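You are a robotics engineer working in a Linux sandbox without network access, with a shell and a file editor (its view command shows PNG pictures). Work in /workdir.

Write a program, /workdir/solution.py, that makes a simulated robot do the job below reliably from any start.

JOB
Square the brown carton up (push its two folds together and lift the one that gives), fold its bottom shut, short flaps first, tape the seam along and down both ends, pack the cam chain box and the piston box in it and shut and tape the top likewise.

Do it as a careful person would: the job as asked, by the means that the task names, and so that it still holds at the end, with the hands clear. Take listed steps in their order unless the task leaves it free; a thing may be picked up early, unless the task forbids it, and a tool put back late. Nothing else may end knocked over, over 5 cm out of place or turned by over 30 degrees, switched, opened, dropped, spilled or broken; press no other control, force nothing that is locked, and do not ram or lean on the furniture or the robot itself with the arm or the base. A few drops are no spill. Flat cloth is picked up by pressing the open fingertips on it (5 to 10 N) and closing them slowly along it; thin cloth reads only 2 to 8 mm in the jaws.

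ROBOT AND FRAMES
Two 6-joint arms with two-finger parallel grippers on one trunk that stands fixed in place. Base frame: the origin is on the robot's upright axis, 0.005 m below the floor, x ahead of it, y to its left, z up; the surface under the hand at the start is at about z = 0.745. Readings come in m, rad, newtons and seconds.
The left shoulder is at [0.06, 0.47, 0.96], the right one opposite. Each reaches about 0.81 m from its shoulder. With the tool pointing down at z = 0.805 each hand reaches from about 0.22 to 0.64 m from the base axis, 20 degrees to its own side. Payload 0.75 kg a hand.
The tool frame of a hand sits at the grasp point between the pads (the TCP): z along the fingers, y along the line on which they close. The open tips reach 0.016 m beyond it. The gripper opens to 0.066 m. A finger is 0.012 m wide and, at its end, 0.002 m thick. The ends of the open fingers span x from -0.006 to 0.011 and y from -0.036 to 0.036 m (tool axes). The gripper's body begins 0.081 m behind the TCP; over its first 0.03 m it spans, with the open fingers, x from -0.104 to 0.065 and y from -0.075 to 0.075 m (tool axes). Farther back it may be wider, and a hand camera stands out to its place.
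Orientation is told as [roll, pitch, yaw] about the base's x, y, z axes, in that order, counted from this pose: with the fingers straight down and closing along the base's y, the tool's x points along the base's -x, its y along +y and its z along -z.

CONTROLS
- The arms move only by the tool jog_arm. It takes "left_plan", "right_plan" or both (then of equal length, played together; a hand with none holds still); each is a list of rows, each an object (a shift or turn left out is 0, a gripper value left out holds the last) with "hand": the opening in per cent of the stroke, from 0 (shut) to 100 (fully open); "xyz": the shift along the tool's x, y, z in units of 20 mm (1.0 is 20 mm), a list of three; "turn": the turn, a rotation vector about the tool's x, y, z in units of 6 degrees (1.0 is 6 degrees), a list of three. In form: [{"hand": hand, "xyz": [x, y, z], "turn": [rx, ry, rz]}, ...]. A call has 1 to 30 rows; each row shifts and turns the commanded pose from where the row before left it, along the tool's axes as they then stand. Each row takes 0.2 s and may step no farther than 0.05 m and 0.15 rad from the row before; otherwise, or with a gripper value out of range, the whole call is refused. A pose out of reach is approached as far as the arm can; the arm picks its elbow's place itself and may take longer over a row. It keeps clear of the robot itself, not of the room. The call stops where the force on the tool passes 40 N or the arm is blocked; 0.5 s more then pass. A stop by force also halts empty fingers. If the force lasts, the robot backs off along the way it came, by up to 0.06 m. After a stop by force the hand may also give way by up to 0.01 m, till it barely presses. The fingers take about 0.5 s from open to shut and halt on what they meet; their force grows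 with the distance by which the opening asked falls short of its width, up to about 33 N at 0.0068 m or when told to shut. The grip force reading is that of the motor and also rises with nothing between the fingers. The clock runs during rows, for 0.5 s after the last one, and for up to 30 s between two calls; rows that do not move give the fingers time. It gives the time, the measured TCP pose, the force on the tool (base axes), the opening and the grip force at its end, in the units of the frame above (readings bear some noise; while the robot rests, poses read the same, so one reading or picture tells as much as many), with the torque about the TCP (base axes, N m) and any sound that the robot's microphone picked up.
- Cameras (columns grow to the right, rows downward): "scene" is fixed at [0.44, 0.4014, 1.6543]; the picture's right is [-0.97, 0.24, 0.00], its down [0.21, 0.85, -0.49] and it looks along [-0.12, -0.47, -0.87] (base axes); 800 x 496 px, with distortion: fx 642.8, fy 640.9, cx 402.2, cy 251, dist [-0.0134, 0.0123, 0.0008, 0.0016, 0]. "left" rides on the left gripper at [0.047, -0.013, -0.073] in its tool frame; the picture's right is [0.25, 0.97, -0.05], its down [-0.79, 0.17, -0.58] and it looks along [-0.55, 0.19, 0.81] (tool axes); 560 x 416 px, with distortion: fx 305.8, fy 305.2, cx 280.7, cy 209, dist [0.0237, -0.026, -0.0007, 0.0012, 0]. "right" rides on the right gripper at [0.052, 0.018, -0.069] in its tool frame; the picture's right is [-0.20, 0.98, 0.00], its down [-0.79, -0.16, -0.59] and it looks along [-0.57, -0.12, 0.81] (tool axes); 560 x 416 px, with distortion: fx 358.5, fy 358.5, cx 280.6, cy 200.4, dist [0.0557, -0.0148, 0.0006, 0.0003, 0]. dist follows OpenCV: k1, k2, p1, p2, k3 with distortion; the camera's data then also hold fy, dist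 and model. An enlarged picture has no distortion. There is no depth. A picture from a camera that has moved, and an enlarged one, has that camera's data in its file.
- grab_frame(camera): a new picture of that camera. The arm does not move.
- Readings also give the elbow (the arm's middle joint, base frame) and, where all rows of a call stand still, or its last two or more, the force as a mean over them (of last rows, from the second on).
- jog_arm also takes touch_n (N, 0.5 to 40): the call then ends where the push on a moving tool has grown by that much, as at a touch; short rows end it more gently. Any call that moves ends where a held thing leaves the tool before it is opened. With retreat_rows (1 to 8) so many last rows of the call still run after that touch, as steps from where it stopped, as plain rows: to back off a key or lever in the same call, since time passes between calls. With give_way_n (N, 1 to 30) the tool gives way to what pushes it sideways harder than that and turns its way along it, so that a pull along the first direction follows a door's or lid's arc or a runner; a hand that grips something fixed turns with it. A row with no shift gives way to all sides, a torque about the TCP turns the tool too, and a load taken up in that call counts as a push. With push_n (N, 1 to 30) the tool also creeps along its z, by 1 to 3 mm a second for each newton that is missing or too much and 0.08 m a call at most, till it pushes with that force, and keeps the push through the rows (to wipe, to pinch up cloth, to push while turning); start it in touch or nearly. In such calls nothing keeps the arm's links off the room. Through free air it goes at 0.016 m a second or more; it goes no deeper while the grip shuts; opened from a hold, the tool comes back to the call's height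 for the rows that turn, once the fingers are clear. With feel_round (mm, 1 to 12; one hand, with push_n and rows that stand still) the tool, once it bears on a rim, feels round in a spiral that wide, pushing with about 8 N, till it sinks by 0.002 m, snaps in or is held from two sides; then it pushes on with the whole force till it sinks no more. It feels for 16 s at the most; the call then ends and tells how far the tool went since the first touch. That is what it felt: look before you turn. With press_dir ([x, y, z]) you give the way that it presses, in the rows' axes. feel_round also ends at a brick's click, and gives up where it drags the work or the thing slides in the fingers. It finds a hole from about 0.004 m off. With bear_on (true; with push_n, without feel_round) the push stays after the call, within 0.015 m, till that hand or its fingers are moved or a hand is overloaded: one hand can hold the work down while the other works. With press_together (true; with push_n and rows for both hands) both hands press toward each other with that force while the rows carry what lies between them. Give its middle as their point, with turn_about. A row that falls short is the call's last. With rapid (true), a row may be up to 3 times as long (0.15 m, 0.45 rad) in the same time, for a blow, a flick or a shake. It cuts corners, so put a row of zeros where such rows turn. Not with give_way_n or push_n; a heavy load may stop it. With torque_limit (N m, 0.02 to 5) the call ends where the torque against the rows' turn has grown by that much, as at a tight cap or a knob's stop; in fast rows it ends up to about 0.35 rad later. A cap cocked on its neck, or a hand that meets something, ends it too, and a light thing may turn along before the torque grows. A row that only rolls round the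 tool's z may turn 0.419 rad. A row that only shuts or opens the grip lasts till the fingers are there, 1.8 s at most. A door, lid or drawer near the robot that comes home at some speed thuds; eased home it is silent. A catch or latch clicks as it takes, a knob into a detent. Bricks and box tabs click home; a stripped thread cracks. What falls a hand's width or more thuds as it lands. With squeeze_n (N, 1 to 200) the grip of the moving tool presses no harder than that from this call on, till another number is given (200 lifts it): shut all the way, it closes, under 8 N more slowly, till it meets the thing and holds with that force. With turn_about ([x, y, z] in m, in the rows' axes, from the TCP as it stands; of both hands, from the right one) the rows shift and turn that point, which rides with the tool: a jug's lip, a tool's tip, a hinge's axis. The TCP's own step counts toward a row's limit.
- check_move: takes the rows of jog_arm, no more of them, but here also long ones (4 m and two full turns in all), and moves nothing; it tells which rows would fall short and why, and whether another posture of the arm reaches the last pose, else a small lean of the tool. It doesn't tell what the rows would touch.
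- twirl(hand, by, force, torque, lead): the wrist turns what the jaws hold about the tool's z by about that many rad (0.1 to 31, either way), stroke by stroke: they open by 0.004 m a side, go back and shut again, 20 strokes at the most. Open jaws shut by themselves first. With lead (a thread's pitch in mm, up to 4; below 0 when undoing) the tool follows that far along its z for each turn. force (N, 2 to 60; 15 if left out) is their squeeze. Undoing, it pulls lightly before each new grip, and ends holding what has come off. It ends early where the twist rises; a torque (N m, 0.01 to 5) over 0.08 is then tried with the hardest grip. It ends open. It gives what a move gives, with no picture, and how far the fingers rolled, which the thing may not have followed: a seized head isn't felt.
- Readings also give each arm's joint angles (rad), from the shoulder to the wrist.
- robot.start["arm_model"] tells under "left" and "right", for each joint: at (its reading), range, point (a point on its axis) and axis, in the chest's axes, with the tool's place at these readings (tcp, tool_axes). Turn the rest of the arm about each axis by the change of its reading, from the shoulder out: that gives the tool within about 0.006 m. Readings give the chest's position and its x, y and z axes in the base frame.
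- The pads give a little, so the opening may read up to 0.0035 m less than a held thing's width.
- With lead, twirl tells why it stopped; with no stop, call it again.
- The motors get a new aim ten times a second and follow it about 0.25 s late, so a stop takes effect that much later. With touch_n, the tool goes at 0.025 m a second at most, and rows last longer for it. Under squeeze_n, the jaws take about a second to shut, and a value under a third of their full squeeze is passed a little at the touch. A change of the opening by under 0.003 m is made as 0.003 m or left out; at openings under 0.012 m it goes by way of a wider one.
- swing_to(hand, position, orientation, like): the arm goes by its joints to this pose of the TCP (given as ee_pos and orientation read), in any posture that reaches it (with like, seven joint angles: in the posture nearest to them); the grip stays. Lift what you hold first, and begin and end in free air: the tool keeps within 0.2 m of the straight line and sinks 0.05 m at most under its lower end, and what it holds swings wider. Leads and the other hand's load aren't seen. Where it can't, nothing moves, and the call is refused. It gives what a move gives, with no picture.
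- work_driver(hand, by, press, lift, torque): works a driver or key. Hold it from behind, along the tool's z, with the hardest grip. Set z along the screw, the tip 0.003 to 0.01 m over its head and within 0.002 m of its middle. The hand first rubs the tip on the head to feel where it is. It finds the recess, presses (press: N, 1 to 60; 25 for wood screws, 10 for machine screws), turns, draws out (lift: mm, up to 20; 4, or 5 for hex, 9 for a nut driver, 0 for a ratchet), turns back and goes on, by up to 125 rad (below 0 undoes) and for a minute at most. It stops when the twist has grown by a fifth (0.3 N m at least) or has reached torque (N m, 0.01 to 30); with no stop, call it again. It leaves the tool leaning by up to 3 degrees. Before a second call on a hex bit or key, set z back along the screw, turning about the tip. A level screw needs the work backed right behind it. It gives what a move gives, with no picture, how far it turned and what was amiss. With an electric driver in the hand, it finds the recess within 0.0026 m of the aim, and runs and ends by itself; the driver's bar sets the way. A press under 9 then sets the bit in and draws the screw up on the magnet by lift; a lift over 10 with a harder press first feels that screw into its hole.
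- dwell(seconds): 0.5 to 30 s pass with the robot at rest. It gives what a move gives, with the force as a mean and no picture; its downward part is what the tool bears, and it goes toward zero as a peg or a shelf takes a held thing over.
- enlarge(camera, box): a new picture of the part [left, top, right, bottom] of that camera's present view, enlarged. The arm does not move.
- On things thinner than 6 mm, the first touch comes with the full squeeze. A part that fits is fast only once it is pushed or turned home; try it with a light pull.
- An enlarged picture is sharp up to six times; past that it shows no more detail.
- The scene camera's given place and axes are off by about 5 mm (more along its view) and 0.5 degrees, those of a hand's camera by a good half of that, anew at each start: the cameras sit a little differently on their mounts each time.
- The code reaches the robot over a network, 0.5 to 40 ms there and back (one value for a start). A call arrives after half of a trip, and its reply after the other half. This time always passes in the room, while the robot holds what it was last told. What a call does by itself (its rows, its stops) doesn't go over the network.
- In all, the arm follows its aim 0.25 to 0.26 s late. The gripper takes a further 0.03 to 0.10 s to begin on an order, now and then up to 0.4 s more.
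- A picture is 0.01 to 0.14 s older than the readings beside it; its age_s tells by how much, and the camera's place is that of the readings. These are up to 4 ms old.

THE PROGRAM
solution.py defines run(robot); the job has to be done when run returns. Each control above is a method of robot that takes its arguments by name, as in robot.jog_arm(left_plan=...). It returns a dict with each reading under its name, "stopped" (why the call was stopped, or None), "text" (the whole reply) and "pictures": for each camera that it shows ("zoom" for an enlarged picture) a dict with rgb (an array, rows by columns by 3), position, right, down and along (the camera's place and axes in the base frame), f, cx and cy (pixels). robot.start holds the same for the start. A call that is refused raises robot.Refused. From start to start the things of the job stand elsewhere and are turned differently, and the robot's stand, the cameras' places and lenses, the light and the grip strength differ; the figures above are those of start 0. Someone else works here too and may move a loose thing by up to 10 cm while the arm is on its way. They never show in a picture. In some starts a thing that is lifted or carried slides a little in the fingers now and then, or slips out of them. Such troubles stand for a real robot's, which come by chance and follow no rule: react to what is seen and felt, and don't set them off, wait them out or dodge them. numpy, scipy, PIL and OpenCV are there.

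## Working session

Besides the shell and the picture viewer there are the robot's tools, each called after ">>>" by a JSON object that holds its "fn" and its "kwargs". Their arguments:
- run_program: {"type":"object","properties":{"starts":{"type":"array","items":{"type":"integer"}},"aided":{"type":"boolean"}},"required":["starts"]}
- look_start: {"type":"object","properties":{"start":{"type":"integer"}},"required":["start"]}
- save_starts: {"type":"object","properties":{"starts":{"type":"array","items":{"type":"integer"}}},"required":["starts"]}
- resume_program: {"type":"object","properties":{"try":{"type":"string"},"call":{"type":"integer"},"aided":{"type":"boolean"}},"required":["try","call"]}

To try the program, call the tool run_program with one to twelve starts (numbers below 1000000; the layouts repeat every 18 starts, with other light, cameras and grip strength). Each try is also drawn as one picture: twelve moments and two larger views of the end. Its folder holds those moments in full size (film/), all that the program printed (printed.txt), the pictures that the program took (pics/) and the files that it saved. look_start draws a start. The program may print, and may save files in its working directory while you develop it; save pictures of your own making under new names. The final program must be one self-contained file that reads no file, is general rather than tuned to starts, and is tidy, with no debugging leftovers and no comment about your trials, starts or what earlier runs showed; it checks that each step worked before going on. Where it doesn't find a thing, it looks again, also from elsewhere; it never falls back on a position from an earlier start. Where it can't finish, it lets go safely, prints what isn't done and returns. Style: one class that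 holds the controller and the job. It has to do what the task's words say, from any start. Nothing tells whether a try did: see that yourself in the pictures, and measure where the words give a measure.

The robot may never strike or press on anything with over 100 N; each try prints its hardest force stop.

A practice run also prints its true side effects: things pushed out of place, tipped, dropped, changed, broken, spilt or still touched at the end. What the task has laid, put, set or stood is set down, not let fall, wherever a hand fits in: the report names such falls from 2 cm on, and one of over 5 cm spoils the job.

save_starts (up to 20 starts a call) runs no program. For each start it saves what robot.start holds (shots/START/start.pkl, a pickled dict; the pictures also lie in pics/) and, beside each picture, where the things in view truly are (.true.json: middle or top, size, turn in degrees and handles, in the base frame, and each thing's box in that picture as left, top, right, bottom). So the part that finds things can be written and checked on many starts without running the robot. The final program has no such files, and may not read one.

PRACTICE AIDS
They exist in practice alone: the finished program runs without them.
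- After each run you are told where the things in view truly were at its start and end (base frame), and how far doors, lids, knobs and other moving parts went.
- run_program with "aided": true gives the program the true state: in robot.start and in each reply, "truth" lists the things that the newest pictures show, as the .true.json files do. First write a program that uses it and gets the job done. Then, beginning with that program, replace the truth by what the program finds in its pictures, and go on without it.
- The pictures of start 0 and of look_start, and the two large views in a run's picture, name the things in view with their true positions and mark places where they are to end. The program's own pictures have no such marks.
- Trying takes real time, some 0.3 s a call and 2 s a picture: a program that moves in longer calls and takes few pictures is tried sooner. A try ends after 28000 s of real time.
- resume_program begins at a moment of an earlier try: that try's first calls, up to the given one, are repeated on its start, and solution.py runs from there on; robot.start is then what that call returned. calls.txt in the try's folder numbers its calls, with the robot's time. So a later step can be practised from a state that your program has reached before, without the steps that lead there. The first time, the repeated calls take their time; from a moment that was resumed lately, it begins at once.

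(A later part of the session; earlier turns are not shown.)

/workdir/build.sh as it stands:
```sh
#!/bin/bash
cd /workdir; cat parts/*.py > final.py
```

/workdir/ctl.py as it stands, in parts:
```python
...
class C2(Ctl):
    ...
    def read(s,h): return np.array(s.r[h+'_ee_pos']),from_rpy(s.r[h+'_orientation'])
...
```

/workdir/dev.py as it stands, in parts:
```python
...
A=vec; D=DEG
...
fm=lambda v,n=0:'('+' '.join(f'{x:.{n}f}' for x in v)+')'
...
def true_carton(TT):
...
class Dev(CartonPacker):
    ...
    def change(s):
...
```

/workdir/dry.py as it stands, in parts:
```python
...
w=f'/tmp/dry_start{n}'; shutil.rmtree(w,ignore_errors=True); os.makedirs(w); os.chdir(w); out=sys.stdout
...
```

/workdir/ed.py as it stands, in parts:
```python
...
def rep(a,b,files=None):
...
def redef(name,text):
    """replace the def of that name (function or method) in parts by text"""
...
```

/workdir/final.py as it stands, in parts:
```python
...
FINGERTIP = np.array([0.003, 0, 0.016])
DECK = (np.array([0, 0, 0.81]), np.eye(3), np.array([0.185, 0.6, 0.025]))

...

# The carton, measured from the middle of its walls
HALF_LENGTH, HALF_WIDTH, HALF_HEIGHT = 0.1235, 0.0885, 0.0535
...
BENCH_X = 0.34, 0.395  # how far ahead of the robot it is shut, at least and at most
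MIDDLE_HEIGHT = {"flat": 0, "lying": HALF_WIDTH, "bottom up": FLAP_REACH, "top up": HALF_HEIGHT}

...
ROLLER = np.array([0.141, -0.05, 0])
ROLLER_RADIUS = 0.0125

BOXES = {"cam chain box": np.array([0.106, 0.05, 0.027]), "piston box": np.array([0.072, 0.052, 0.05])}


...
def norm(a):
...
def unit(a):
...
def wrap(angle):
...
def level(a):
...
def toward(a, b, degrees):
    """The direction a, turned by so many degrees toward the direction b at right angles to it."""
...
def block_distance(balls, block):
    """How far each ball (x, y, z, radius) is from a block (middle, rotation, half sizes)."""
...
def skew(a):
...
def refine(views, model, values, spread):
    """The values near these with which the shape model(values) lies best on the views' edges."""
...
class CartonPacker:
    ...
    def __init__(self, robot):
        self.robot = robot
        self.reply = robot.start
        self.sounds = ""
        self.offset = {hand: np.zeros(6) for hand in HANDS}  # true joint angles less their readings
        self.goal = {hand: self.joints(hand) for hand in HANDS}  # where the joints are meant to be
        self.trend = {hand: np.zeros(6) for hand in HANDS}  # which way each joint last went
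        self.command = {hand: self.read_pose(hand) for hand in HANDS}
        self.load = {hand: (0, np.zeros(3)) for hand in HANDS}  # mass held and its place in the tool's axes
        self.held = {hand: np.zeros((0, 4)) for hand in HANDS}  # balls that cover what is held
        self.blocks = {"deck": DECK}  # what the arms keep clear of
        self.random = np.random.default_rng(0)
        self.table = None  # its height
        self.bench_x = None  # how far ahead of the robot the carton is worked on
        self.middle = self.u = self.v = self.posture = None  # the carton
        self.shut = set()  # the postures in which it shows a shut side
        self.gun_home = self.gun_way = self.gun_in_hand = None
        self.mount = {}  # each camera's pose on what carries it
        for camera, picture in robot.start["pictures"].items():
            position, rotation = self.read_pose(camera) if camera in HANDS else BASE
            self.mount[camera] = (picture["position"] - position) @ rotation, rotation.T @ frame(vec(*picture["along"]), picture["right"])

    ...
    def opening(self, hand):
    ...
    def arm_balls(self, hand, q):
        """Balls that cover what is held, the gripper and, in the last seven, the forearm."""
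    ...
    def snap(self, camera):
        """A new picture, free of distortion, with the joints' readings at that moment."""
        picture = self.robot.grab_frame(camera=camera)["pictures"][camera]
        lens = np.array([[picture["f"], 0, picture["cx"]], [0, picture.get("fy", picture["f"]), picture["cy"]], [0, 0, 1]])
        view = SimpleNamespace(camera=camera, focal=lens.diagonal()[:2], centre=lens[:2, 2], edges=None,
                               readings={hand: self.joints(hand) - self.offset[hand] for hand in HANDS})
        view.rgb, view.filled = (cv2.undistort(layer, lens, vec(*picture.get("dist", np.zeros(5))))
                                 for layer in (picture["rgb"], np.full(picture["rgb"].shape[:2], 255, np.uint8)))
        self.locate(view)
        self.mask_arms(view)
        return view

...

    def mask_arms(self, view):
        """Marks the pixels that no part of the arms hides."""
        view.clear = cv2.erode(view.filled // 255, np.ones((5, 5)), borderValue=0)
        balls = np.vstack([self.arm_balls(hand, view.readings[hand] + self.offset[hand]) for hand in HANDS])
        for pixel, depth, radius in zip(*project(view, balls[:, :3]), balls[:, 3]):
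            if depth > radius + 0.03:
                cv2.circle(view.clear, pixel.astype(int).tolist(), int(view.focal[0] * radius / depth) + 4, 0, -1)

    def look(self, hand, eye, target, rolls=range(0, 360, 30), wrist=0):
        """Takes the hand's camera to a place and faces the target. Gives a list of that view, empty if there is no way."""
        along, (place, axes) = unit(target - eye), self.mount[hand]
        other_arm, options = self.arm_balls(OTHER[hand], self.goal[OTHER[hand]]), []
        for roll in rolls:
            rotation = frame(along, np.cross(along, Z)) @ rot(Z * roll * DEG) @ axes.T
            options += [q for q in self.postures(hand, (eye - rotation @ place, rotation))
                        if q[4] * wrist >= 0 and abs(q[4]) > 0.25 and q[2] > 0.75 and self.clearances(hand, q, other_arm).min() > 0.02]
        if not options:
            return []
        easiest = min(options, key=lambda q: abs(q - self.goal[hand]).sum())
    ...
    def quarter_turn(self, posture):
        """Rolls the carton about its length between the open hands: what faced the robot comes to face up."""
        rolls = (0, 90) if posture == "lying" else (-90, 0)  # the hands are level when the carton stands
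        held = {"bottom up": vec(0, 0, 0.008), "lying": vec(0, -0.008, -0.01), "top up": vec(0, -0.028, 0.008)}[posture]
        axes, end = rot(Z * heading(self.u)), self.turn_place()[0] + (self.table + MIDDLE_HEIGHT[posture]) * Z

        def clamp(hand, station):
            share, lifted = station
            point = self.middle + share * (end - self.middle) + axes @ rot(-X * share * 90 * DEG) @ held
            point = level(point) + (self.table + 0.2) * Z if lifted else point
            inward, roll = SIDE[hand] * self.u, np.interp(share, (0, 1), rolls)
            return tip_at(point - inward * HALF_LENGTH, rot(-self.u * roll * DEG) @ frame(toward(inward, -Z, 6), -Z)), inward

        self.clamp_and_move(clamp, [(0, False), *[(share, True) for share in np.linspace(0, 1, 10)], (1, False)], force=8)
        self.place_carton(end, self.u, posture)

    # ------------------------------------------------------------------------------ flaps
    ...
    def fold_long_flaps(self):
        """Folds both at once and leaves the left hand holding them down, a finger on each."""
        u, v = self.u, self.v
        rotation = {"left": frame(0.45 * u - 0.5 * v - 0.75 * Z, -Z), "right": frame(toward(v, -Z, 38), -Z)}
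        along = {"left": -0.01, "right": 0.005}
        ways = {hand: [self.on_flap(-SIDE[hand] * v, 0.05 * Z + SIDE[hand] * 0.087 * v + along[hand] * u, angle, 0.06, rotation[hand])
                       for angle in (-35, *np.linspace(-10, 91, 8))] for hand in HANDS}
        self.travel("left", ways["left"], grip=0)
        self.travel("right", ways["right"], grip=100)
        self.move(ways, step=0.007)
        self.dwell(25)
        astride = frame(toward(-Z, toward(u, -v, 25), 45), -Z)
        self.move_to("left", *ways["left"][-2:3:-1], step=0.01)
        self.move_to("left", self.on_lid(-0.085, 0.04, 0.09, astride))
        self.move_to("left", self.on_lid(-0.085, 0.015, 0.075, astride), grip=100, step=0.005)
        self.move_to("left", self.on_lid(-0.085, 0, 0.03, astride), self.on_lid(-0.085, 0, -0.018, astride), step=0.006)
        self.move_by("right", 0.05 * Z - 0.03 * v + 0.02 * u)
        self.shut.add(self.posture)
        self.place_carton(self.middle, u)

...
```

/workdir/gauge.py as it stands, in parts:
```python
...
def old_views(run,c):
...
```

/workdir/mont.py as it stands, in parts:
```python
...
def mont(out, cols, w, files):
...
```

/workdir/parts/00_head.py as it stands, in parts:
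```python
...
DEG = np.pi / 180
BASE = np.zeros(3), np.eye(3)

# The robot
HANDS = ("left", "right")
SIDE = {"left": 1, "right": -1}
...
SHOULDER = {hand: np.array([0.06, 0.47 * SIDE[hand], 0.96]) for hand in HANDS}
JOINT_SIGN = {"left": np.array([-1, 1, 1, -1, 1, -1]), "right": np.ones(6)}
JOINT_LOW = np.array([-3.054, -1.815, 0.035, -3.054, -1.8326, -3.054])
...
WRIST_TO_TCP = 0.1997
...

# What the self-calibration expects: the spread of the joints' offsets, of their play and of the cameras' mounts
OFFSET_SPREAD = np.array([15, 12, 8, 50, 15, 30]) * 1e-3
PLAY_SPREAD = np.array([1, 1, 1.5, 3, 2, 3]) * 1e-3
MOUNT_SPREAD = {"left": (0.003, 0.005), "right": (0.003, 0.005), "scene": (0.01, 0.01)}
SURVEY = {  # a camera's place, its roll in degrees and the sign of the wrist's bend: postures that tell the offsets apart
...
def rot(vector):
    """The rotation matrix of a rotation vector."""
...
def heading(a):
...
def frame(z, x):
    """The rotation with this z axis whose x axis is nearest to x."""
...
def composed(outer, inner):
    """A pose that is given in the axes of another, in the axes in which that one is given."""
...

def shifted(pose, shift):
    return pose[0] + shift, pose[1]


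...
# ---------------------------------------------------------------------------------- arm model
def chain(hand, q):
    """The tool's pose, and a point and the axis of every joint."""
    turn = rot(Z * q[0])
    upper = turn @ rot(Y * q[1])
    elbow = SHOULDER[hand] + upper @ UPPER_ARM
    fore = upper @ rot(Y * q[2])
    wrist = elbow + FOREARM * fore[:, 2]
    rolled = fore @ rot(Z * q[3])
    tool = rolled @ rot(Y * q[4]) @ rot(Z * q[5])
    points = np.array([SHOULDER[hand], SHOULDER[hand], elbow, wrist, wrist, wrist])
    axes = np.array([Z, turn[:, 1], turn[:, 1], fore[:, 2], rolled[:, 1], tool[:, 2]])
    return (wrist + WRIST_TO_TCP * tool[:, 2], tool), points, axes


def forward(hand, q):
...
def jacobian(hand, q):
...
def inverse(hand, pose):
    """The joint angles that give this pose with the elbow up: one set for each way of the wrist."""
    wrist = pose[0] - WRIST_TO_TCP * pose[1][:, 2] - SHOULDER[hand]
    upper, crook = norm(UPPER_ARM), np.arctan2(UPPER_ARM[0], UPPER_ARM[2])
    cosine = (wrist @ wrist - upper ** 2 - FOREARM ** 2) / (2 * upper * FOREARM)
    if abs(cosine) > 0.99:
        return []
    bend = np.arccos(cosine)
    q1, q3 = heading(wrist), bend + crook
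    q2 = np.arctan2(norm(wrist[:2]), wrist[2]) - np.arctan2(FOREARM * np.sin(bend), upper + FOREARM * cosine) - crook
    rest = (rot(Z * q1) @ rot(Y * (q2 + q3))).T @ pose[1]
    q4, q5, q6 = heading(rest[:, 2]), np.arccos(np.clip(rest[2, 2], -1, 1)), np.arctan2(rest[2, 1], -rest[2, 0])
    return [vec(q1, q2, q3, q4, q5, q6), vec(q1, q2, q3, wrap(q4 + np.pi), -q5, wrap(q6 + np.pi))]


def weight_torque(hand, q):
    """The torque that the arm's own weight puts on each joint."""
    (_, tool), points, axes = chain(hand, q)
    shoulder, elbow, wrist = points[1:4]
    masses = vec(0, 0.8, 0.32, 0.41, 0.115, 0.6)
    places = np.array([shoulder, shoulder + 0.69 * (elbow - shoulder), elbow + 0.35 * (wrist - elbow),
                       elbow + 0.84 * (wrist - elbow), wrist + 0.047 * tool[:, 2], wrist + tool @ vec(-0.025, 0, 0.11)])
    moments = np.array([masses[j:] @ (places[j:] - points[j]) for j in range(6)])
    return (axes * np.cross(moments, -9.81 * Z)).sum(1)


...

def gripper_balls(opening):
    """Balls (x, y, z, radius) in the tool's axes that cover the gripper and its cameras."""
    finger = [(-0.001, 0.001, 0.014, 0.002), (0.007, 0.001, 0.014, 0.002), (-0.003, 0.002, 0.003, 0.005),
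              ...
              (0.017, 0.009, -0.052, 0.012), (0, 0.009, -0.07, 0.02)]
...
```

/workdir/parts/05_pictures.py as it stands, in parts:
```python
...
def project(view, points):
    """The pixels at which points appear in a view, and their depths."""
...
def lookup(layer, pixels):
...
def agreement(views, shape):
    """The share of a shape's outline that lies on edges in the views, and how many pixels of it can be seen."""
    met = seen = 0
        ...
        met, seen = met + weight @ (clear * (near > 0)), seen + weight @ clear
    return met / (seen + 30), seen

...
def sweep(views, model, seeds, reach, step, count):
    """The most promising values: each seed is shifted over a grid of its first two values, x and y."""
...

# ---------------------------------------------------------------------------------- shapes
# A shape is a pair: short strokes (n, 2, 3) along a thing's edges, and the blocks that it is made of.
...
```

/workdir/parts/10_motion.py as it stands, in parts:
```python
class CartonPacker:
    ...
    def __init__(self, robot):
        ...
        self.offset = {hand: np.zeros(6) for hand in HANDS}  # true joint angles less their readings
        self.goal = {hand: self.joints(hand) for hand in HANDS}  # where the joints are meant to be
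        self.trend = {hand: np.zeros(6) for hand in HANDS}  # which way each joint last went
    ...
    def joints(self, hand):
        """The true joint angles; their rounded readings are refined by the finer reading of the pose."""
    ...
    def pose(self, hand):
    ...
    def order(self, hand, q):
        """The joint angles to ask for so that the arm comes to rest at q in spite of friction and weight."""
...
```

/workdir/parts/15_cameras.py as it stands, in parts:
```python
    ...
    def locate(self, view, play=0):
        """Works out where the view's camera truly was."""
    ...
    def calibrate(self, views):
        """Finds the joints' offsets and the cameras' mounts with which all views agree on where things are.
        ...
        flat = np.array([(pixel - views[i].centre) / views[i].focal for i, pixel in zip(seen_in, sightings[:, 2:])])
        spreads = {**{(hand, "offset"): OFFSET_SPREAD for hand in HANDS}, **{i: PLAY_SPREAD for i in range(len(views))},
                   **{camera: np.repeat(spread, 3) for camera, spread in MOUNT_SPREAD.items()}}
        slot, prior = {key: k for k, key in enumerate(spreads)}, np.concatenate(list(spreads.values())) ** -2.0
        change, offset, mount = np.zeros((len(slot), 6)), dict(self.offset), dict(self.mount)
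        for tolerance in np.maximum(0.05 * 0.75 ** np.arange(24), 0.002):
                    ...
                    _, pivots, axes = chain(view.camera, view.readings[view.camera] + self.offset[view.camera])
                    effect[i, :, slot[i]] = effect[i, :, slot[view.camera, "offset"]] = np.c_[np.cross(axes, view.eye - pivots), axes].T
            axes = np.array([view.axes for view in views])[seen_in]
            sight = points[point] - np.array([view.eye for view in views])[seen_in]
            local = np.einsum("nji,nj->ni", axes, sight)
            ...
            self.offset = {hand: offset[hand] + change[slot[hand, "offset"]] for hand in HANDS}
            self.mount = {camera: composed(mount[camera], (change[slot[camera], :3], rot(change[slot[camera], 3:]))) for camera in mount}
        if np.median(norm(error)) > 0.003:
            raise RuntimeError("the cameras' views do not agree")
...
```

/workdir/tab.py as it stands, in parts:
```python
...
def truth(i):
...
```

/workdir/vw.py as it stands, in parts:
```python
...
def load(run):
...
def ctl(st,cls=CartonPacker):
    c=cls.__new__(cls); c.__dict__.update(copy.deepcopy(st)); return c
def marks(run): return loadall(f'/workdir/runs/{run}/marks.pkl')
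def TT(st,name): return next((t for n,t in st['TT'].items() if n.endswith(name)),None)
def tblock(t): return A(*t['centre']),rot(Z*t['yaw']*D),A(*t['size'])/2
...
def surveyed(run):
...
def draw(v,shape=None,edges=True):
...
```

```bash
cd /workdir; python3 - <<'E'
from ed import *
import re
s=open('parts/00_head.py').read()
a=s.index('def chain('); b=s.index('def gripper_balls')
t=s[a:b].replace('(hand,','(base,')
t=t.replace('''"""The tool's pose, and a point and the axis of every joint."""
    turn = rot(Z * q[0])''','''"""The tool's pose, and a point and the axis of every joint, for an arm whose shoulder has the pose base."""
    shoulder, turn = base[0], base[1] @ rot(Z * q[0])''')
t=t.replace('''    wrist = pose[0] - WRIST_TO_TCP * pose[1][:, 2] - SHOULDER[hand]
''','''    wrist = (pose[0] - WRIST_TO_TCP * pose[1][:, 2] - base[0]) @ base[1]
''').replace('SHOULDER[hand]','shoulder').replace('np.array([Z, turn[:, 1]','np.array([turn[:, 2], turn[:, 1]').replace('rest = (rot(Z * q1)','rest = (base[1] @ rot(Z * q1)')
s=s[:a]+t+s[b:]
s=s.replace('JOINT_SIGN = {','DRAWN_BASE = {hand: (SHOULDER[hand], np.eye(3)) for hand in HANDS}  # as the readings have it\nJOINT_SIGN = {')
s=s.replace("BASE = np.zeros(3), np.eye(3)\n","ORIGIN = np.zeros(3), np.eye(3)\n")
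s=s.replace("of their play and of the cameras' mounts","of their play, of the arms' bases and the cameras' mounts").replace('MOUNT_SPREAD =','BASE_SPREAD = np.array([2, 2, 2, 6, 6, 6]) * 1e-3\nMOUNT_SPREAD =')
open('parts/00_head.py','w').write(s)
for f in ('parts/10_motion.py','parts/15_cameras.py','parts/30_job.py','dev.py','dry.py','feas.py'):
    s=open(f).read(); me='self' if 'parts' in f else 's' if f=='dev.py' else None
    s=re.sub(r'\b(chain|forward|jacobian|inverse|weight_torque|pressing)\(([\w."\']+),',lambda m:f'{m[1]}({me}.base[{m[2]}],' if me else f'{m[1]}(DRAWN_BASE[{m[2]}],',s)
    s=re.sub(r'else BASE\b','else ORIGIN',s)
    open(f,'w').write(s)
rep("forward(self.base[hand], q), jacobian(self.base[hand], q)\n","forward(DRAWN_BASE[hand], q), jacobian(DRAWN_BASE[hand], q)\n")
rep("forward(self.base[hand], asked)","forward(DRAWN_BASE[hand], asked)")
rep("forward(self.base[hand], self.order(hand, q))","forward(DRAWN_BASE[hand], self.order(hand, q))")
rep('''        self.goal = {hand: self.joints(hand)''','''        self.base = dict(DRAWN_BASE)  # the true poses of the shoulders
        self.goal = {hand: self.joints(hand)''')
rep('''        spreads = {**{(hand, "offset"): OFFSET_SPREAD for hand in HANDS}, **{i: PLAY_SPREAD for i in range(len(views))},
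                   **{camera: np.repeat(spread, 3) for camera, spread in MOUNT_SPREAD.items()}}
''','''        spreads = {camera: np.repeat(spread, 3) for camera, spread in MOUNT_SPREAD.items()} | dict.fromkeys(range(len(views)), PLAY_SPREAD)
        for hand in HANDS:
            spreads[hand, "offset"], spreads[hand, "base"] = OFFSET_SPREAD, BASE_SPREAD
''')
rep("change, offset, mount = np.zeros((len(slot), 6)), dict(self.offset), dict(self.mount)","change, offset, base, mount = np.zeros((len(slot), 6)), self.offset, self.base, self.mount")
rep('''np.c_[np.cross(axes, view.eye - pivots), axes].T
''','''np.c_[np.cross(axes, view.eye - pivots), axes].T
                    effect[i, :, slot[view.camera, "base"]] = np.eye(6) + np.kron([[0, 1], [0, 0]], skew(pivots[0] - view.eye))
''')
rep('''            self.mount = {camera: composed(mount[camera], (change[slot[camera], :3], rot(change[slot[camera], 3:]))) for camera in mount}
''','''            self.base = {hand: nudged(base[hand], change[slot[hand, "base"]]) for hand in HANDS}
            self.mount = {camera: nudged(mount[camera], change[slot[camera]]) for camera in mount}
''')
rep('''def shifted(pose, shift):''','''def nudged(pose, change):
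    """The pose after a shift along its own axes and a turn about them, given as six numbers."""
    return composed(pose, (change[:3], rot(change[3:6])))


def shifted(pose, shift):''')
rep("c.__dict__.update(copy.deepcopy(st));","c.base=dict(DRAWN_BASE); c.__dict__.update(copy.deepcopy(st));",['vw.py'])
E
cat > gauge3.py <<'E'
from gauge import *
import functools
mf=final.match_features; cache={}
def cached(V):
    k=(len(V),V[0].rgb.sum())
    if k not in cache: cache[k]=mf(V)
    return cache[k]
final.match_features=cached
Q=[]
for h in HANDS:
  s=SIDE[h]
  for p,R in ((A(.38,.13 if s>0 else -.28,.76),frame(A(0,-s,-1),-X)),(A(.39,.12*s,.85),frame(A(0,-s,-.1),-Z)),(A(.38,-.07,.9),frame(A(.2,-.3*s,-1),-X))): Q.append((h,inverse(DRAWN_BASE[h],(p,R))[0]))
for n in (12,14,5):
    V0,st,c=surveyed(f'074_start{n}'); m,u,t,_=true_carton(st['TT']); p0=A(*m,heading(u)/D,0,0,0)
    V1=old_views(f'015_start{n}',ctl(V0[0].st)); ref=None
    for V,bs in ((V1+V0,1),(V1,1),(V0,1),(V0,.5),(V0,.01)):
        final.BASE_SPREAD=A(2,2,2,6,6,6)*1e-3*bs
        c=ctl(V0[0].st); [c.locate(v) for v in V]; c.calibrate(V); p=p0
        for sp in (2,.5): p=refine(V[::1+len(V)//30],flat7,p,sp*A(.006,.006,.006,1,.7,.7,.005))
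        Rg=rot(A(p[4],p[5],0)*D)@rot(Z*(p[3]-p0[3])*D)
        T=np.array([(forward(c.base[h],q+c.offset[h])[0]-p[:3])@Rg for h,q in Q])
        if ref is None: ref=T
        print(n,len(V),bs,fm((p-p0)*A(1e3,1e3,1e3,17,17,17,1e3),1),*[fm(e*1e3) for e in T-ref],'rms %.1f'%((T-ref).std()*1e3))
E
python3 gauge3.py
```

```text
12 92 1 (-5.2 0.2 -5.4 -0.7 -0.5 11.8 1.3) (0 0 0) (0 0 0) (0 0 0) (0 0 0) (0 0 0) (0 0 0) rms 0.0
12 73 1 (-5.5 -0.1 -5.2 -1.4 -1.0 14.3 2.3) (-0 -0 -0) (-0 0 -0) (-0 0 -0) (0 0 -0) (-0 0 -0) (-0 0 -0) rms 0.2
12 19 1 (-4.5 -0.0 -6.1 -0.8 0.2 12.2 4.3) (-0 1 1) (-0 1 1) (-0 1 1) (-1 0 0) (-1 1 0) (-1 1 1) rms 0.7
12 19 0.5 (-4.6 -0.7 -7.0 -1.0 -0.6 12.6 3.9) (-1 2 1) (-1 2 1) (-0 2 2) (-1 0 0) (-1 0 1) (-1 1 1) rms 0.9
12 19 0.01 (-4.0 -0.8 -7.3 0.5 0.8 12.8 4.7) (-1 2 1) (-1 3 1) (-1 3 2) (-1 0 1) (-2 0 1) (-1 1 1) rms 1.3
14 91 1 (2.6 -1.7 0.2 1.2 0.4 -5.1 5.6) (0 0 0) (0 0 0) (0 0 0) (0 0 0) (0 0 0) (0 0 0) rms 0.0
14 72 1 (2.9 -1.3 -0.3 0.4 -2.8 -5.4 6.5) (-0 -0 2) (-0 -0 2) (0 -1 1) (-0 -0 0) (-0 -1 1) (-0 -1 1) rms 0.8
14 19 1 (2.3 0.0 0.3 -0.1 -1.1 -1.4 0.3) (-1 -1 -1) (-1 -2 -1) (-1 -2 -1) (-0 -2 -1) (-1 -2 -1) (-1 -1 -1) rms 0.5
14 19 0.5 (2.6 0.0 -0.2 0.1 -0.8 -3.6 1.5) (-1 -1 -0) (-1 -2 -0) (-1 -2 -1) (-0 -1 -0) (-1 -2 -0) (-1 -1 -0) rms 0.5
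14 19 0.01 (3.1 0.2 -0.4 -0.5 -0.1 -4.5 2.3) (-1 -1 -0) (-1 -1 -0) (-1 -2 -0) (-0 -1 -0) (-1 -2 0) (-1 -1 0) rms 0.6
5 92 1 (1.1 -2.3 -0.1 -1.3 -2.6 -5.4 4.8) (0 0 0) (0 0 0) (0 0 0) (0 0 0) (0 0 0) (0 0 0) rms 0.0
5 73 1 (0.8 -2.1 0.6 1.1 0.1 -7.0 2.7) (1 0 -2) (1 1 -2) (1 1 -1) (0 -0 -0) (1 0 -0) (1 0 -1) rms 0.8
5 19 1 (-0.1 0.4 0.6 0.5 -2.1 -4.1 -0.2) (1 -2 -2) (1 -3 -2) (1 -2 -2) (-0 -1 -1) (-0 -1 -1) (-0 -1 -1) rms 1.2
5 19 0.5 (0.1 0.6 0.8 1.4 -2.2 -4.7 -0.0) (1 -2 -2) (1 -2 -2) (1 -2 -2) (-0 -1 -1) (-0 -1 -1) (-0 -1 -1) rms 1.1
5 19 0.01 (0.6 1.0 1.4 2.8 -1.1 -3.6 0.5) (2 -2 -3) (2 -2 -3) (1 -2 -3) (-1 -1 -1) (-1 -1 -1) (-1 -1 -1) rms 1.2
```

```bash
cd /workdir && cat feas.py; python3 - <<'E'
from tab import truth
import os
for i in sorted(map(int,os.listdir('shots'))):
    T=truth(i); f=lambda n:next((f"{t['centre'][:2]} {t['size']} {t['yaw']}".replace(', ',',').replace('0.','.') for k,t in T.items() if k.endswith(n)),'-')
    print(i,f('leaflet'),'|',f('tub'),'|',f('chain box').split()[1:2],f('piston box').split()[1:2])
E
```

```text
"""kinematic margins of the steps at a work pose"""
from dev import *
from tab import truth
S=pickle.load(open('/workdir/shots/0/start.pkl','rb'))
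def slab(t):
    c=A(*t['centre']); R=rot(Z*t['yaw']*D); n=R[:,1]*np.sign(R[0,1]); L,W,H=t['size']; up=unit(n*W/2+H*Z)
    return c-n*W/4,np.c_[np.cross(n,Z),up,np.cross(np.cross(n,Z),up)],A(L/2,np.hypot(W/2,H)/2,.002)
class Rb: start=S
class F(CartonPacker):
    def __init__(s,z0,place):
        super().__init__(Rb); s.table=z0; s.place=place; s.op={h:.066 for h in HANDS}; s.bench_x=min(place[0],.4); s.rec=[]; s.sounds='rip'
    def work_place(s): return A(*s.place[:2],0),s.place[2]*D
    def opening(s,h): return s.op[h]
    def joints(s,h): return s.goal[h] if hasattr(s,'goal') else super().joints(h)
    def grip(s,h,p,squeeze=0): s.op[h]=p*.00066
    def dwell(s,t): pass
    def find_grip(s): pass
    def play(s,paths,grip=None):
        s.sounds='rip'
        for h,P in paths.items():
            if grip is not None: s.grip(h,grip)
            s.goal[h]=P[-1]; s.rec+=[(h,q,s.arm_balls(h,q)) for q in P[::-3]]
    def move(s,ways,step=0,turn=0,grip=None): super().move(ways,.02,.1,grip)
    def travel(s,h,way,grip=None,wrist=0):
        o=[q for q in s.entries(h,way) if q[4]*wrist>=0]
        if not o: raise RuntimeError(h)
        s.play({h:[min(o,key=lambda q:abs(q[3:]).sum())]},grip)
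    def test(s,name,*a,extra=()):
        s.rec=[]
        try: getattr(s,name)(*a)
        except RuntimeError as e: return f'{name[:9]} X{str(e)[:1]}'
        reach=max(norm(chain(DRAWN_BASE[h],q)[1][3]-SHOULDER[h]) for h,q,_ in s.rec); jm=min(min((q-JOINT_LOW)[[0,1,3,4,5]].min(),(JOINT_HIGH-q).min()) for h,q,_ in s.rec)/D
        B=np.vstack([b for *_,b in s.rec]); d=block_distance(B,DECK).min()*1e3; q5=min(abs(q[4]) for h,q,_ in s.rec)/D
        o=f' r{reach*1e3:.0f}'*int(reach>.585)+f' j{jm:.0f}'*int(jm<9)+f' d{d:.0f}'*int(d<10)+f' s{q5:.0f}'*int(q5<10)
        if name=='tape_seam':
            pl=GUN_IN_TOOL@(.02*X-GUN_GRIP); w=-9.81*.26*Z
            o+=' G%.2f'%max((weight_torque(DRAWN_BASE[h],q)+jacobian(DRAWN_BASE[h],q).T@np.r_[w,np.cross(forward(DRAWN_BASE[h],q)[1]@pl,w)])[1] for h,q,_ in s.rec if h=='right')
        for k,b in extra:
            g=block_distance(B,b).min()*1e3; o+=f' L{k}:{g:.0f}'*int(g<15)
        return o and name[:9]+o
LF=[(i,slab([t for n,t in truth(i).items() if 'leaflet' in n][0])) for i in range(18) if any('leaflet' in n for n in truth(i))]
def check(place,z0=.735):
    s=F(z0,place); m,yaw=s.work_place(); u=rot(Z*yaw)@X; o=[]
    T=lambda *a:o.append(s.test(*a,extra=LF))
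    for posture,h in (('bottom up',FLAP_REACH),('top up',HALF_HEIGHT)):
        o.append(posture[0].upper()+':')
        s.place_carton(A(s.bench_x+.015,-.01,z0+HALF_WIDTH),-Y,'lying'); T('quarter_turn',posture)
        if posture=='top up':
            T('shift_carton',m,yaw); s.place_carton(m+(z0+h)*Z,u,posture)
            s.pick_box=lambda n,l:BOXES[n]/2
            T('pack','cam chain box',20); T('pack','piston box',-16)
        T('fold_short_flaps')
        if posture!='top up': T('shift_carton',m,yaw)
        s.place_carton(m+(z0+h)*Z,u,posture); T('fold_long_flaps')
        s.gun_in_hand=-GUN_IN_TOOL@GUN_GRIP,GUN_IN_TOOL; s.op['right']=.022
        s.held['right']=np.array([[*GUN_IN_TOOL@(p-GUN_GRIP),r] for p,r in [*[(ROLL+rot(Z*a)@A(.05,0,z),.004) for a in np.arange(0,6.3,.4) for z in (-.026,.026)],(GUN_GRIP-.09*X,.022)]])
        T('tape_seam'); s.held['right']=np.zeros((0,4))
        if posture=='bottom up': T('shift_carton',*s.turn_place()); T('quarter_turn','lying')
    print(place,' '.join(filter(None,o)))
0 [.67,-.22] [.42,.193,.265] -119.0 | - | ['[.106,.05,.027]'] ['[.072,.052,.05]']
1 - | - | ['[.106,.05,.027]'] ['[.073,.052,.05]']
2 [.682,-.118] [.42,.193,.265] -84.0 | - | ['[.105,.05,.027]'] ['[.072,.052,.05]']
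3 - | - | ['[.103,.049,.026]'] ['[.071,.051,.049]']
4 - | - | ['[.108,.051,.028]'] ['[.074,.053,.051]']
5 [.784,-.103] [.42,.193,.265] -95.0 | [.617,.413] [.199,.226,.057] -91.0 | ['[.104,.049,.026]'] ['[.071,.051,.049]']
6 - | - | ['[.109,.052,.028]'] ['[.075,.054,.052]']
7 [.714,-.404] [.42,.193,.265] -118.0 | - | ['[.105,.049,.027]'] ['[.071,.051,.049]']
8 - | - | ['[.103,.049,.026]'] ['[.07,.051,.049]']
9 - | - | ['[.107,.05,.027]'] ['[.073,.052,.05]']
10 [.66,-.109] [.42,.193,.265] -98.0 | [.65,.42] [.191,.233,.06] -103.0 | ['[.105,.05,.027]'] ['[.072,.052,.05]']
11 - | [.433,.574] [.211,.226,.059] -75.0 | ['[.11,.052,.028]'] ['[.075,.054,.052]']
12 [.777,-.001] [.42,.193,.265] -102.0 | - | ['[.108,.051,.028]'] ['[.074,.053,.051]']
13 - | - | ['[.107,.05,.027]'] ['[.073,.052,.05]']
14 - | - | ['[.108,.051,.028]'] ['[.074,.053,.051]']
15 - | - | ['[.105,.049,.027]'] ['[.071,.051,.049]']
16 - | - | ['[.102,.048,.026]'] ['[.07,.05,.048]']
17 - | - | ['[.105,.05,.027]'] ['[.072,.052,.05]']
18 [.67,-.22] [.42,.193,.265] -119.0 | - | ['[.106,.05,.027]'] ['[.072,.052,.05]']
19 - | - | ['[.106,.05,.027]'] ['[.073,.052,.05]']
20 [.682,-.118] [.42,.193,.265] -84.0 | - | ['[.105,.05,.027]'] ['[.072,.052,.05]']
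21 - | - | ['[.103,.049,.026]'] ['[.071,.051,.049]']
23 - | - | ['[.104,.049,.026]'] ['[.071,.051,.049]']
25 [.714,-.404] [.42,.193,.265] -118.0 | - | ['[.105,.049,.027]'] ['[.071,.051,.049]']
36 [.67,-.219] [.42,.193,.265] -119.0 | - | ['[.106,.05,.027]'] ['[.072,.052,.05]']
37 - | - | ['[.106,.05,.027]'] ['[.073,.052,.05]']
43 [.714,-.404] [.42,.193,.265] -118.0 | - | ['[.105,.049,.027]'] ['[.071,.051,.049]']
1000 [.66,-.109] [.42,.193,.265] -98.0 | - | ['[.105,.05,.027]'] ['[.072,.052,.05]']
```

```bash
cd /workdir && python3 - <<'E'
from ed import *
s=open('parts/05_pictures.py').read()
s=s[:s.index('# ---------------------------------------------------------------------------------- shapes')]
s+='''def tinted(view, colour):
    """Which pixels are strongly red or strongly blue."""
    red, green, blue = cv2.split(np.log(cv2.blur(view.rgb, (3, 3)).astype("f4") + 12))
    return (blue - red > 0.35) if colour == "blue" else (red - green > 0.5) & (red - green > green - blue + 0.3)


def colour_spots(views, colour, height):
    """The places at this height where small patches of a colour show, the plainest first."""
    grid = np.stack(np.meshgrid(np.arange(0.12, 0.8, 0.005), np.arange(-0.9, 0.6, 0.005), [height], indexing="ij"), -1)[:, :, 0]
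    met = seen = 0
    for view in views:
        pixels = project(view, grid)[0]
        met, seen = met + lookup(view.clear & tinted(view, colour), pixels), seen + lookup(view.clear, pixels)
    share = met / (seen + 0.5)
    contrast = cv2.GaussianBlur(share, (0, 0), 4) - cv2.GaussianBlur(share, (0, 0), 10)
    peaks = (contrast == cv2.dilate(contrast, np.ones((13, 13)))) & (contrast > 0.05)
    return grid[peaks][np.argsort(-contrast[peaks])]


# ---------------------------------------------------------------------------------- shapes
# A shape is a pair: short strokes (n, 2, 3) along a thing's edges, and the blocks that it is made of.
def line(a, b, count, weight=1):
    """Strokes from a to b; a weight below 1 shortens each."""
    return np.linspace(a, b, 2 * count + 1)[1::2, None] + np.outer((-0.5, 0.5), (b - a) * weight / count)


def circle(centre, radius):
    points = np.array([centre + radius * toward(X, Y, angle) for angle in range(0, 361, 10)])
    return np.stack([points[:-1], points[1:]], 1)


def placed(shape, pose):
    strokes, blocks = shape
    return pose[0] + strokes @ pose[1].T, [(*composed(pose, block), block[2]) for block in blocks]


def box_shape(half, middle=np.zeros(3)):
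    ends = [middle + half * np.roll([(-1, a, b), (1, a, b)], axis, 1) for axis in range(3) for a in (-1, 1) for b in (-1, 1)]
    return np.vstack([line(a, b, 10) for a, b in ends]), [(middle, np.eye(3), half)]


@functools.cache
def gun_shape():
    handle = box_shape(HANDLE_HALF - 0.001, HANDLE)
    rims = [circle(ROLL + 0.025 * Z, 0.037), circle(ROLL + 0.025 * Z, ROLL_RADIUS), circle(ROLL - 0.025 * Z, ROLL_RADIUS),
            circle(ROLLER + 0.027 * Z, ROLLER_RADIUS)]
    roll = [(ROLL, rot(Z * angle * DEG), vec(0.96 * ROLL_RADIUS, 0.26 * ROLL_RADIUS, 0.025)) for angle in range(0, 180, 30)]
    return np.vstack([handle[0], *rims]), handle[1] + roll


def carton_shape(corner, folds):
    """The carton with its ends along z, this angle between its walls and each end's four flaps folded by these angles."""
    across = SHORT_WALL / 2 * toward(X, Y, corner)
    corners = [a * LONG_WALL / 2 * X + b * across for a, b in ((-1, -1), (1, -1), (1, 1), (-1, 1))]
    strokes, plates = [], []
    for a, b, hinge, pair in zip(corners, corners[1:] + corners[:1], HINGES * 2, np.transpose(folds)):
        along, half = unit(b - a), norm(b - a) / 2
        out = vec(along[1], -along[0], 0)
        plates.append(((a + b + CARD * out) / 2, np.c_[along, Z, out], vec(half, hinge, CARD / 2)))
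        strokes += [line(point + CARD * out - hinge * Z, point + CARD * out + hinge * Z, 8) for point in (a, b)]
        for end, fold in zip((Z, -Z), pair):
            up, face = toward(end, -out, fold), toward(out, end, fold)
            first, last = a + hinge * end + 0.002 * along, b + hinge * end - 0.002 * along
            rim = np.vstack([line(first, first + FLAP * up, 7), line(last, last + FLAP * up, 7), line(first, last, 16) + FLAP * up])
            strokes += [rim, rim + CARD * face, line(first, last, 16, np.clip(fold / 45, 0.01, 1)) + CARD * face]
            plates.append(((first + last + FLAP * up + CARD * face) / 2, np.c_[along, up, face], vec(half - 0.002, FLAP / 2, CARD / 2)))
    return np.vstack(strokes), plates


'''
open('parts/05_pictures.py','w').write(s)
rep("BASE_SPREAD = np.array([2, 2, 2, 6, 6, 6]) * 1e-3","BASE_SPREAD = np.repeat((0.0015, 0.004), 3)")
rep("ROLLER_RADIUS = 0.0125\n","ROLL_RADIUS, ROLLER_RADIUS = 0.0535, 0.0125\nHANDLE, HANDLE_HALF = np.array([-0.091, -0.0175, 0]), np.array([0.0625, 0.011, 0.018])\n")
rep('''BOXES = {"cam chain box": np.array([0.106, 0.05, 0.027]), "piston box": np.array([0.072, 0.052, 0.05])}
''','''# The other things: the boxes' sizes and colours, and the half sizes of the leaflet's face and how far it leans back
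BOXES = {"cam chain box": (np.array([0.106, 0.05, 0.027]), "red"), "piston box": (np.array([0.072, 0.052, 0.05]), "blue")}
LEAFLET_HALF, LEAFLET_LEAN = np.array([0.001, 0.21, 0.141]), 20
''')
redef('mask_arms','''
    def mask_arms(self, view):
        """Marks the pixels that no part of the arms hides."""
        view.clear = view.filled // 255
        for hand in HANDS:
            q = view.readings[hand] + self.offset[hand]
            (position, rotation), (_, shoulder, elbow, *_), _ = chain(self.base[hand], q)
            balls = np.vstack([self.arm_balls(hand, q)[-7 if hand == view.camera else 0:],
                               np.c_[np.linspace(shoulder - 0.08 * Z, elbow, 8), np.full(8, 0.045)]])
            for pixel, depth, radius in zip(*project(view, balls[:, :3]), balls[:, 3] + 0.008):
                if depth > radius + 0.03:
                    cv2.circle(view.clear, pixel.astype(int).tolist(), int(view.focal[0] * radius / depth), 0, -1)
            for side in (-1, 1):
                pixels, depth = project(view, position + (FINGER_CORNERS + self.opening(hand) / 2 * Y) * vec(1, side, 1) @ rotation.T)
                if depth.min() > 0:
                    cv2.fillConvexPoly(view.clear, cv2.convexHull(pixels.astype("i4")), 0)
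        view.clear = cv2.erode(view.clear, np.ones((7, 7)), borderValue=0)
''')
rep("DECK = (","FINGER_CORNERS = np.array([(-5, -1, 18), (10, -1, 18), (-5, 4, 18), (10, 4, 18),\n                           (-31, -2, -56), (29, -2, -56), (-31, 20, -56), (29, 20, -56)]) * 1e-3\nDECK = (")
rep('''        self.shut = set()  # the postures in which it shows a shut side
''','''        self.corner = 2  # the angle between its walls, in degrees
        self.folds = np.zeros((2, 4))  # how far its flaps are folded: first the end that faces up or the robot
''')
rep('''        self.shut.add(self.posture)
''','''        self.folds[0] = 90
''')
rep('''        self.place_carton(end, self.u, posture)
''','''        self.corner, self.folds = 90, self.folds[::-1] if posture == "lying" else self.folds
        self.place_carton(end, self.u, posture)
''')
rep('MIDDLE_HEIGHT = {"flat": 0, "lying"','MIDDLE_HEIGHT = {"lying"')
E
cat > parts/20_vision.py <<'E'
    # ------------------------------------------------------------------------------ finding things
    def match(self, name, views, model, seeds, spread, reach, step=0.008, count=2):
        """Gives the values near the seeds with which the shape model(values) fits the views best, and how well."""
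        others = [block for other, block in self.blocks.items() if other in ("deck", "carton", "leaflet", *BOXES) and other != name]

        def among_others(values):
            strokes, blocks = model(values)
            return strokes, blocks + others

        found = [refine(views, among_others, values, spread) for values in sweep(views, among_others, seeds, reach, step, count)]
        fits = [agreement(views, among_others(values)) for values in found]
        return found[np.argmax(fits)], max(fits)

    def carton_pose(self, middle, yaw, corner):
        if self.posture in ("flat", "lying"):
            return vec(*middle[:2], self.table + CARD + SHORT_WALL / 2 * np.sin(corner * DEG)), rot(Z * yaw) @ rot(X * 90 * DEG)
        return vec(*middle[:2], self.table + MIDDLE_HEIGHT[self.posture]), rot(Z * yaw)

    def carton_model(self, values):
        """The carton's shape from x, y, its heading, the angle between its walls and those of its upper flaps."""
        return placed(carton_shape(values[3], (values[4:], self.folds[1])), self.carton_pose(values, *values[2:4]))

    def carton_values(self):
        return vec(*self.middle[:2], heading(self.u), self.corner, *self.folds[0])

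    def place_carton(self, middle, u, posture=None):
        """Notes where the carton is and how much room it takes."""
        self.u, self.v, self.posture = u, np.cross(Z, u), posture or self.posture
        self.middle, axes = self.carton_pose(middle, heading(u), self.corner)[0], rot(Z * heading(u))
        points = self.carton_model(self.carton_values())[0].reshape(-1, 3) @ axes
        self.blocks["carton"] = axes @ (points.max(0) + points.min(0)) / 2, axes, np.ptp(points, axis=0) / 2

    def spot_carton(self, views, wide=False):
        """Looks for the carton in these views, near where it should be or all over the table. Gives how well it fits."""
        turns = range(-56, 57, 7) if wide else (-8, 0, 8)
        shears = (-25, -12, 0, 12, 25) if self.posture == "lying" and not self.folds.any() else (0,)
        seeds = [self.carton_values() + vec(0, 0, turn * DEG, shear, 0, 0, 0, 0) for turn in turns for shear in shears]
        spread = vec(0.006, 0.006, 0.04, *(np.zeros(5) if self.posture == "flat" else (3, 3, 5, 3, 5)))
        values, fit = self.match("carton", views, self.carton_model, seeds, spread, *((0.24, 0.015, 4) if wide else (0.04,)))
        if fit > FOUND:
            self.corner, self.folds[0] = values[3], values[4:]
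            self.place_carton(values, rot(Z * values[2]) @ X)
        return fit

    def spot_gun(self, views, wide=False):
        def pose(values):  # of the gun, from the place of its roll and its heading
            rotation = rot(Z * values[2])
            return vec(*values[:2], self.table + GUN_HALF[2]) - rotation @ ROLL, rotation

        if wide:
            seeds = [vec(x, y, yaw * DEG) for x, y, _ in colour_spots(views, "red", self.table + 0.05)[:4] for yaw in range(-90, 91, 10)]
        else:
            roll, rotation = composed(self.blocks["gun"], (ROLL, np.eye(3)))
            seeds = [vec(*roll[:2], heading(rotation[:, 0]) + turn * DEG) for turn in (-8, 0, 8)]
        values, fit = self.match("gun", views, lambda values: placed(gun_shape(), pose(values)), seeds, (0.005, 0.005, 0.05), 0.024)
        if fit > FOUND:
            self.blocks["gun"] = *pose(values), GUN_HALF
        return fit

    def spot_box(self, name, views, wide=False):
        size, colour = BOXES[name]

        def block(values):  # from x, y, the heading, the scale and which of its sizes is the height
            upright = round(values[4])
            half = vec(*np.delete(size, upright), size[upright]) * values[3] / 2
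            return vec(*values[:2], self.table + half[2]), rot(Z * values[2]), half

        if wide:
            spots = colour_spots(views, colour, self.table + size[2])
            spots = spots[block_distance(np.c_[spots, np.zeros(len(spots))], self.blocks["gun"]) > 0.005]
            seeds = [vec(x, y, yaw * DEG, 1, upright) for x, y, _ in spots[:6] for yaw in range(0, 180, 15) for upright in range(3)]
        else:
            middle, rotation, half = self.blocks[name]
            seeds = [vec(*middle[:2], heading(rotation[:, 0]) + turn * DEG, 2 * norm(half) / norm(size), (half > half[2]).sum())
                     for turn in (-12, 0, 12)]
        values, fit = self.match(name, views, lambda values: placed(box_shape(block(values)[2]), block(values)), seeds,
                                 (0.003, 0.003, 0.08, 0.02, 0), 0.018, 0.006, 8 if wide else 2)
        if fit > FOUND:
            self.blocks[name] = block(values)
        return fit

    def spot_leaflet(self, views, points):
        """Finds the face of the leaflet that stands behind the carton, starting from the points seen on it."""
        high = points[(points[:, 2] > self.table + 0.1) & (abs(points[:, 1]) < 0.6)]

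        def pose(values):
            rotation = rot(Z * values[2]) @ rot(Y * LEAFLET_LEAN * DEG)
            return vec(*values[:2], self.table + LEAFLET_HALF[2] * rotation[2, 2]), rotation

        seeds = [vec(*np.median(high, 0)[:2], yaw * DEG) for yaw in range(-48, 49, 6)]
        values, fit = self.match("leaflet", views, lambda values: placed(box_shape(LEAFLET_HALF), pose(values)), seeds,
                                 (0.008, 0.008, 0.04), 0.09, 0.015)
        if fit > FOUND:
            self.blocks["leaflet"] = *composed(pose(values), (0.019 * X, np.eye(3))), LEAFLET_HALF + 0.019 * X
        return fit

    def level_table(self, views):
        """Measures the table's height and slope from the flat carton, and tilts the base frame till it is level."""
        pose, shape = self.carton_pose(self.middle, heading(self.u), self.corner), carton_shape(self.corner, self.folds)
        change = np.zeros(6)
        for spread in (0.01, 0.003):
            change = refine(views, lambda change: placed(shape, nudged(pose, change)), change, np.repeat((spread, 2 * spread), 3))
        middle, rotation = nudged(pose, change)
        tilt = rot(np.cross(rotation[:, 1], Z))
        levelling = middle - tilt @ middle, tilt
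        self.base = {hand: composed(levelling, self.base[hand]) for hand in HANDS}
        self.mount["scene"] = composed(levelling, self.mount["scene"])
        for view in views:
            view.eye, view.axes = composed(levelling, (view.eye, view.axes))
        self.table += middle[2] - pose[0][2]
        self.place_carton(middle, unit(level(rotation[:, 0])))

E
python3 - <<'E'
from ed import *
rep('''    """The share of a shape's outline that lies on edges in the views, and how many pixels of it can be seen."""''','''    """The share of a shape's outline that lies on edges in the views; it is lower where little of it shows."""''')
rep("return met / (seen + 30), seen","return met / (seen + 40)")
rep('''# The carton, measured from''','''FOUND = 0.5  # the share of a thing's outline that must lie on edges in the pictures

# The carton, measured from''')
E
cat > t_survey.py <<'E'
from vw import *
ims=[]
for run in sys.argv[1:]:
    V=[v for v in load(run) if 'survey' in v.stack][:19]; st=V[-1].st; c=ctl(V[-1].st); t=time.time()
    for v in V: c.mask_arms(v)
    P=c.calibrate(V); top=[v for v in V if v.axes[2,2]<-.8 or v.camera=='scene']; c.blocks={'deck':DECK}; c.corner=2; c.folds=np.zeros((2,4))
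    c.table=.74; c.place_carton(A(.42,-.22,0),-Y,'flat'); o=[]
    def T(n,f): global t; o.append(f'{n} {f:.2f} {time.time()-t:.0f}s'); t=time.time()
    T('cal',len(P)); T('carton',c.spot_carton(top,True)); c.level_table(V); T('leaf',c.spot_leaflet(V[::2],P)); T('gun',c.spot_gun(top,True))
    for n in BOXES: T(n[:3],c.spot_box(n,top,True))
    m,u,_,_=true_carton(st['TT']); g=c.middle-m; print(run,len(top),*o,'| gauge',fm(g*1e3),f'{(heading(c.u)-heading(u))/D:.1f}',end=' ')
    for n in ('gun',*BOXES):
        if n in c.blocks: b=tblock(TT(st,n)); e=c.blocks[n]; print(n[:3],fm((e[0]-b[0]-g)*1e3),f'{wrap(2*(heading(e[1][:,0])-heading(b[1][:,0])))/2/D:.1f}',fm((e[2]-b[2])*2e3),end=' ')
    print()
    for v in top[:4]:
        S=[placed(gun_shape() if n=='gun' else box_shape(b[2]),b) for n,b in c.blocks.items() if n not in('carton','deck')]+[c.carton_model(c.carton_values())]
        im=draw(v,(np.vstack([s[0] for s in S]),sum((s[1] for s in S),[])),False); cv2.drawContours(im,cv2.findContours(v.clear,cv2.RETR_LIST,1)[0],-1,(255,0,255),1); ims.append(im)
mont('view/a.png',4,480,ims)
E
python3 t_survey.py 074_start12 074_start14 074_start5
```

```text
Traceback (most recent call last):
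  File "/workdir/t_survey.py", line 9, in <module>
    T('cal',len(P)); T('carton',c.spot_carton(top,True)); c.level_table(V); T('leaf',c.spot_leaflet(V[::2],P)); T('gun',c.spot_gun(top,True))
                                ~~~~~~~~~~~~~^^^^^^^^^^
  File "/workdir/final.py", line 845, in spot_carton
    values, fit = self.match("carton", views, self.carton_model, seeds, spread, *((0.24, 0.015, 4) if wide else (0.04,)))
                  ~~~~~~~~~~^^^^^^^^^^^^^^^^^^^^^^^^^^^^^^^^^^^^^^^^^^^^^^^^^^^^^^^^^^^^^^^^^^^^^^^^^^^^^^^^^^^^^^^^^^^^^
  File "/workdir/final.py", line 816, in match
    found = [refine(views, among_others, values, spread) for values in sweep(views, among_others, seeds, reach, step, count)]
                                                                       ~~~~~^^^^^^^^^^^^^^^^^^^^^^^^^^^^^^^^^^^^^^^^^^^^^^^^
  File "/workdir/final.py", line 364, in sweep
    grid = np.array(list(itertools.product(*(np.arange(-half, half + 1e-6, step) for half in reach), [0])))
                                                                                             ^^^^^
TypeError: 'float' object is not iterable
```

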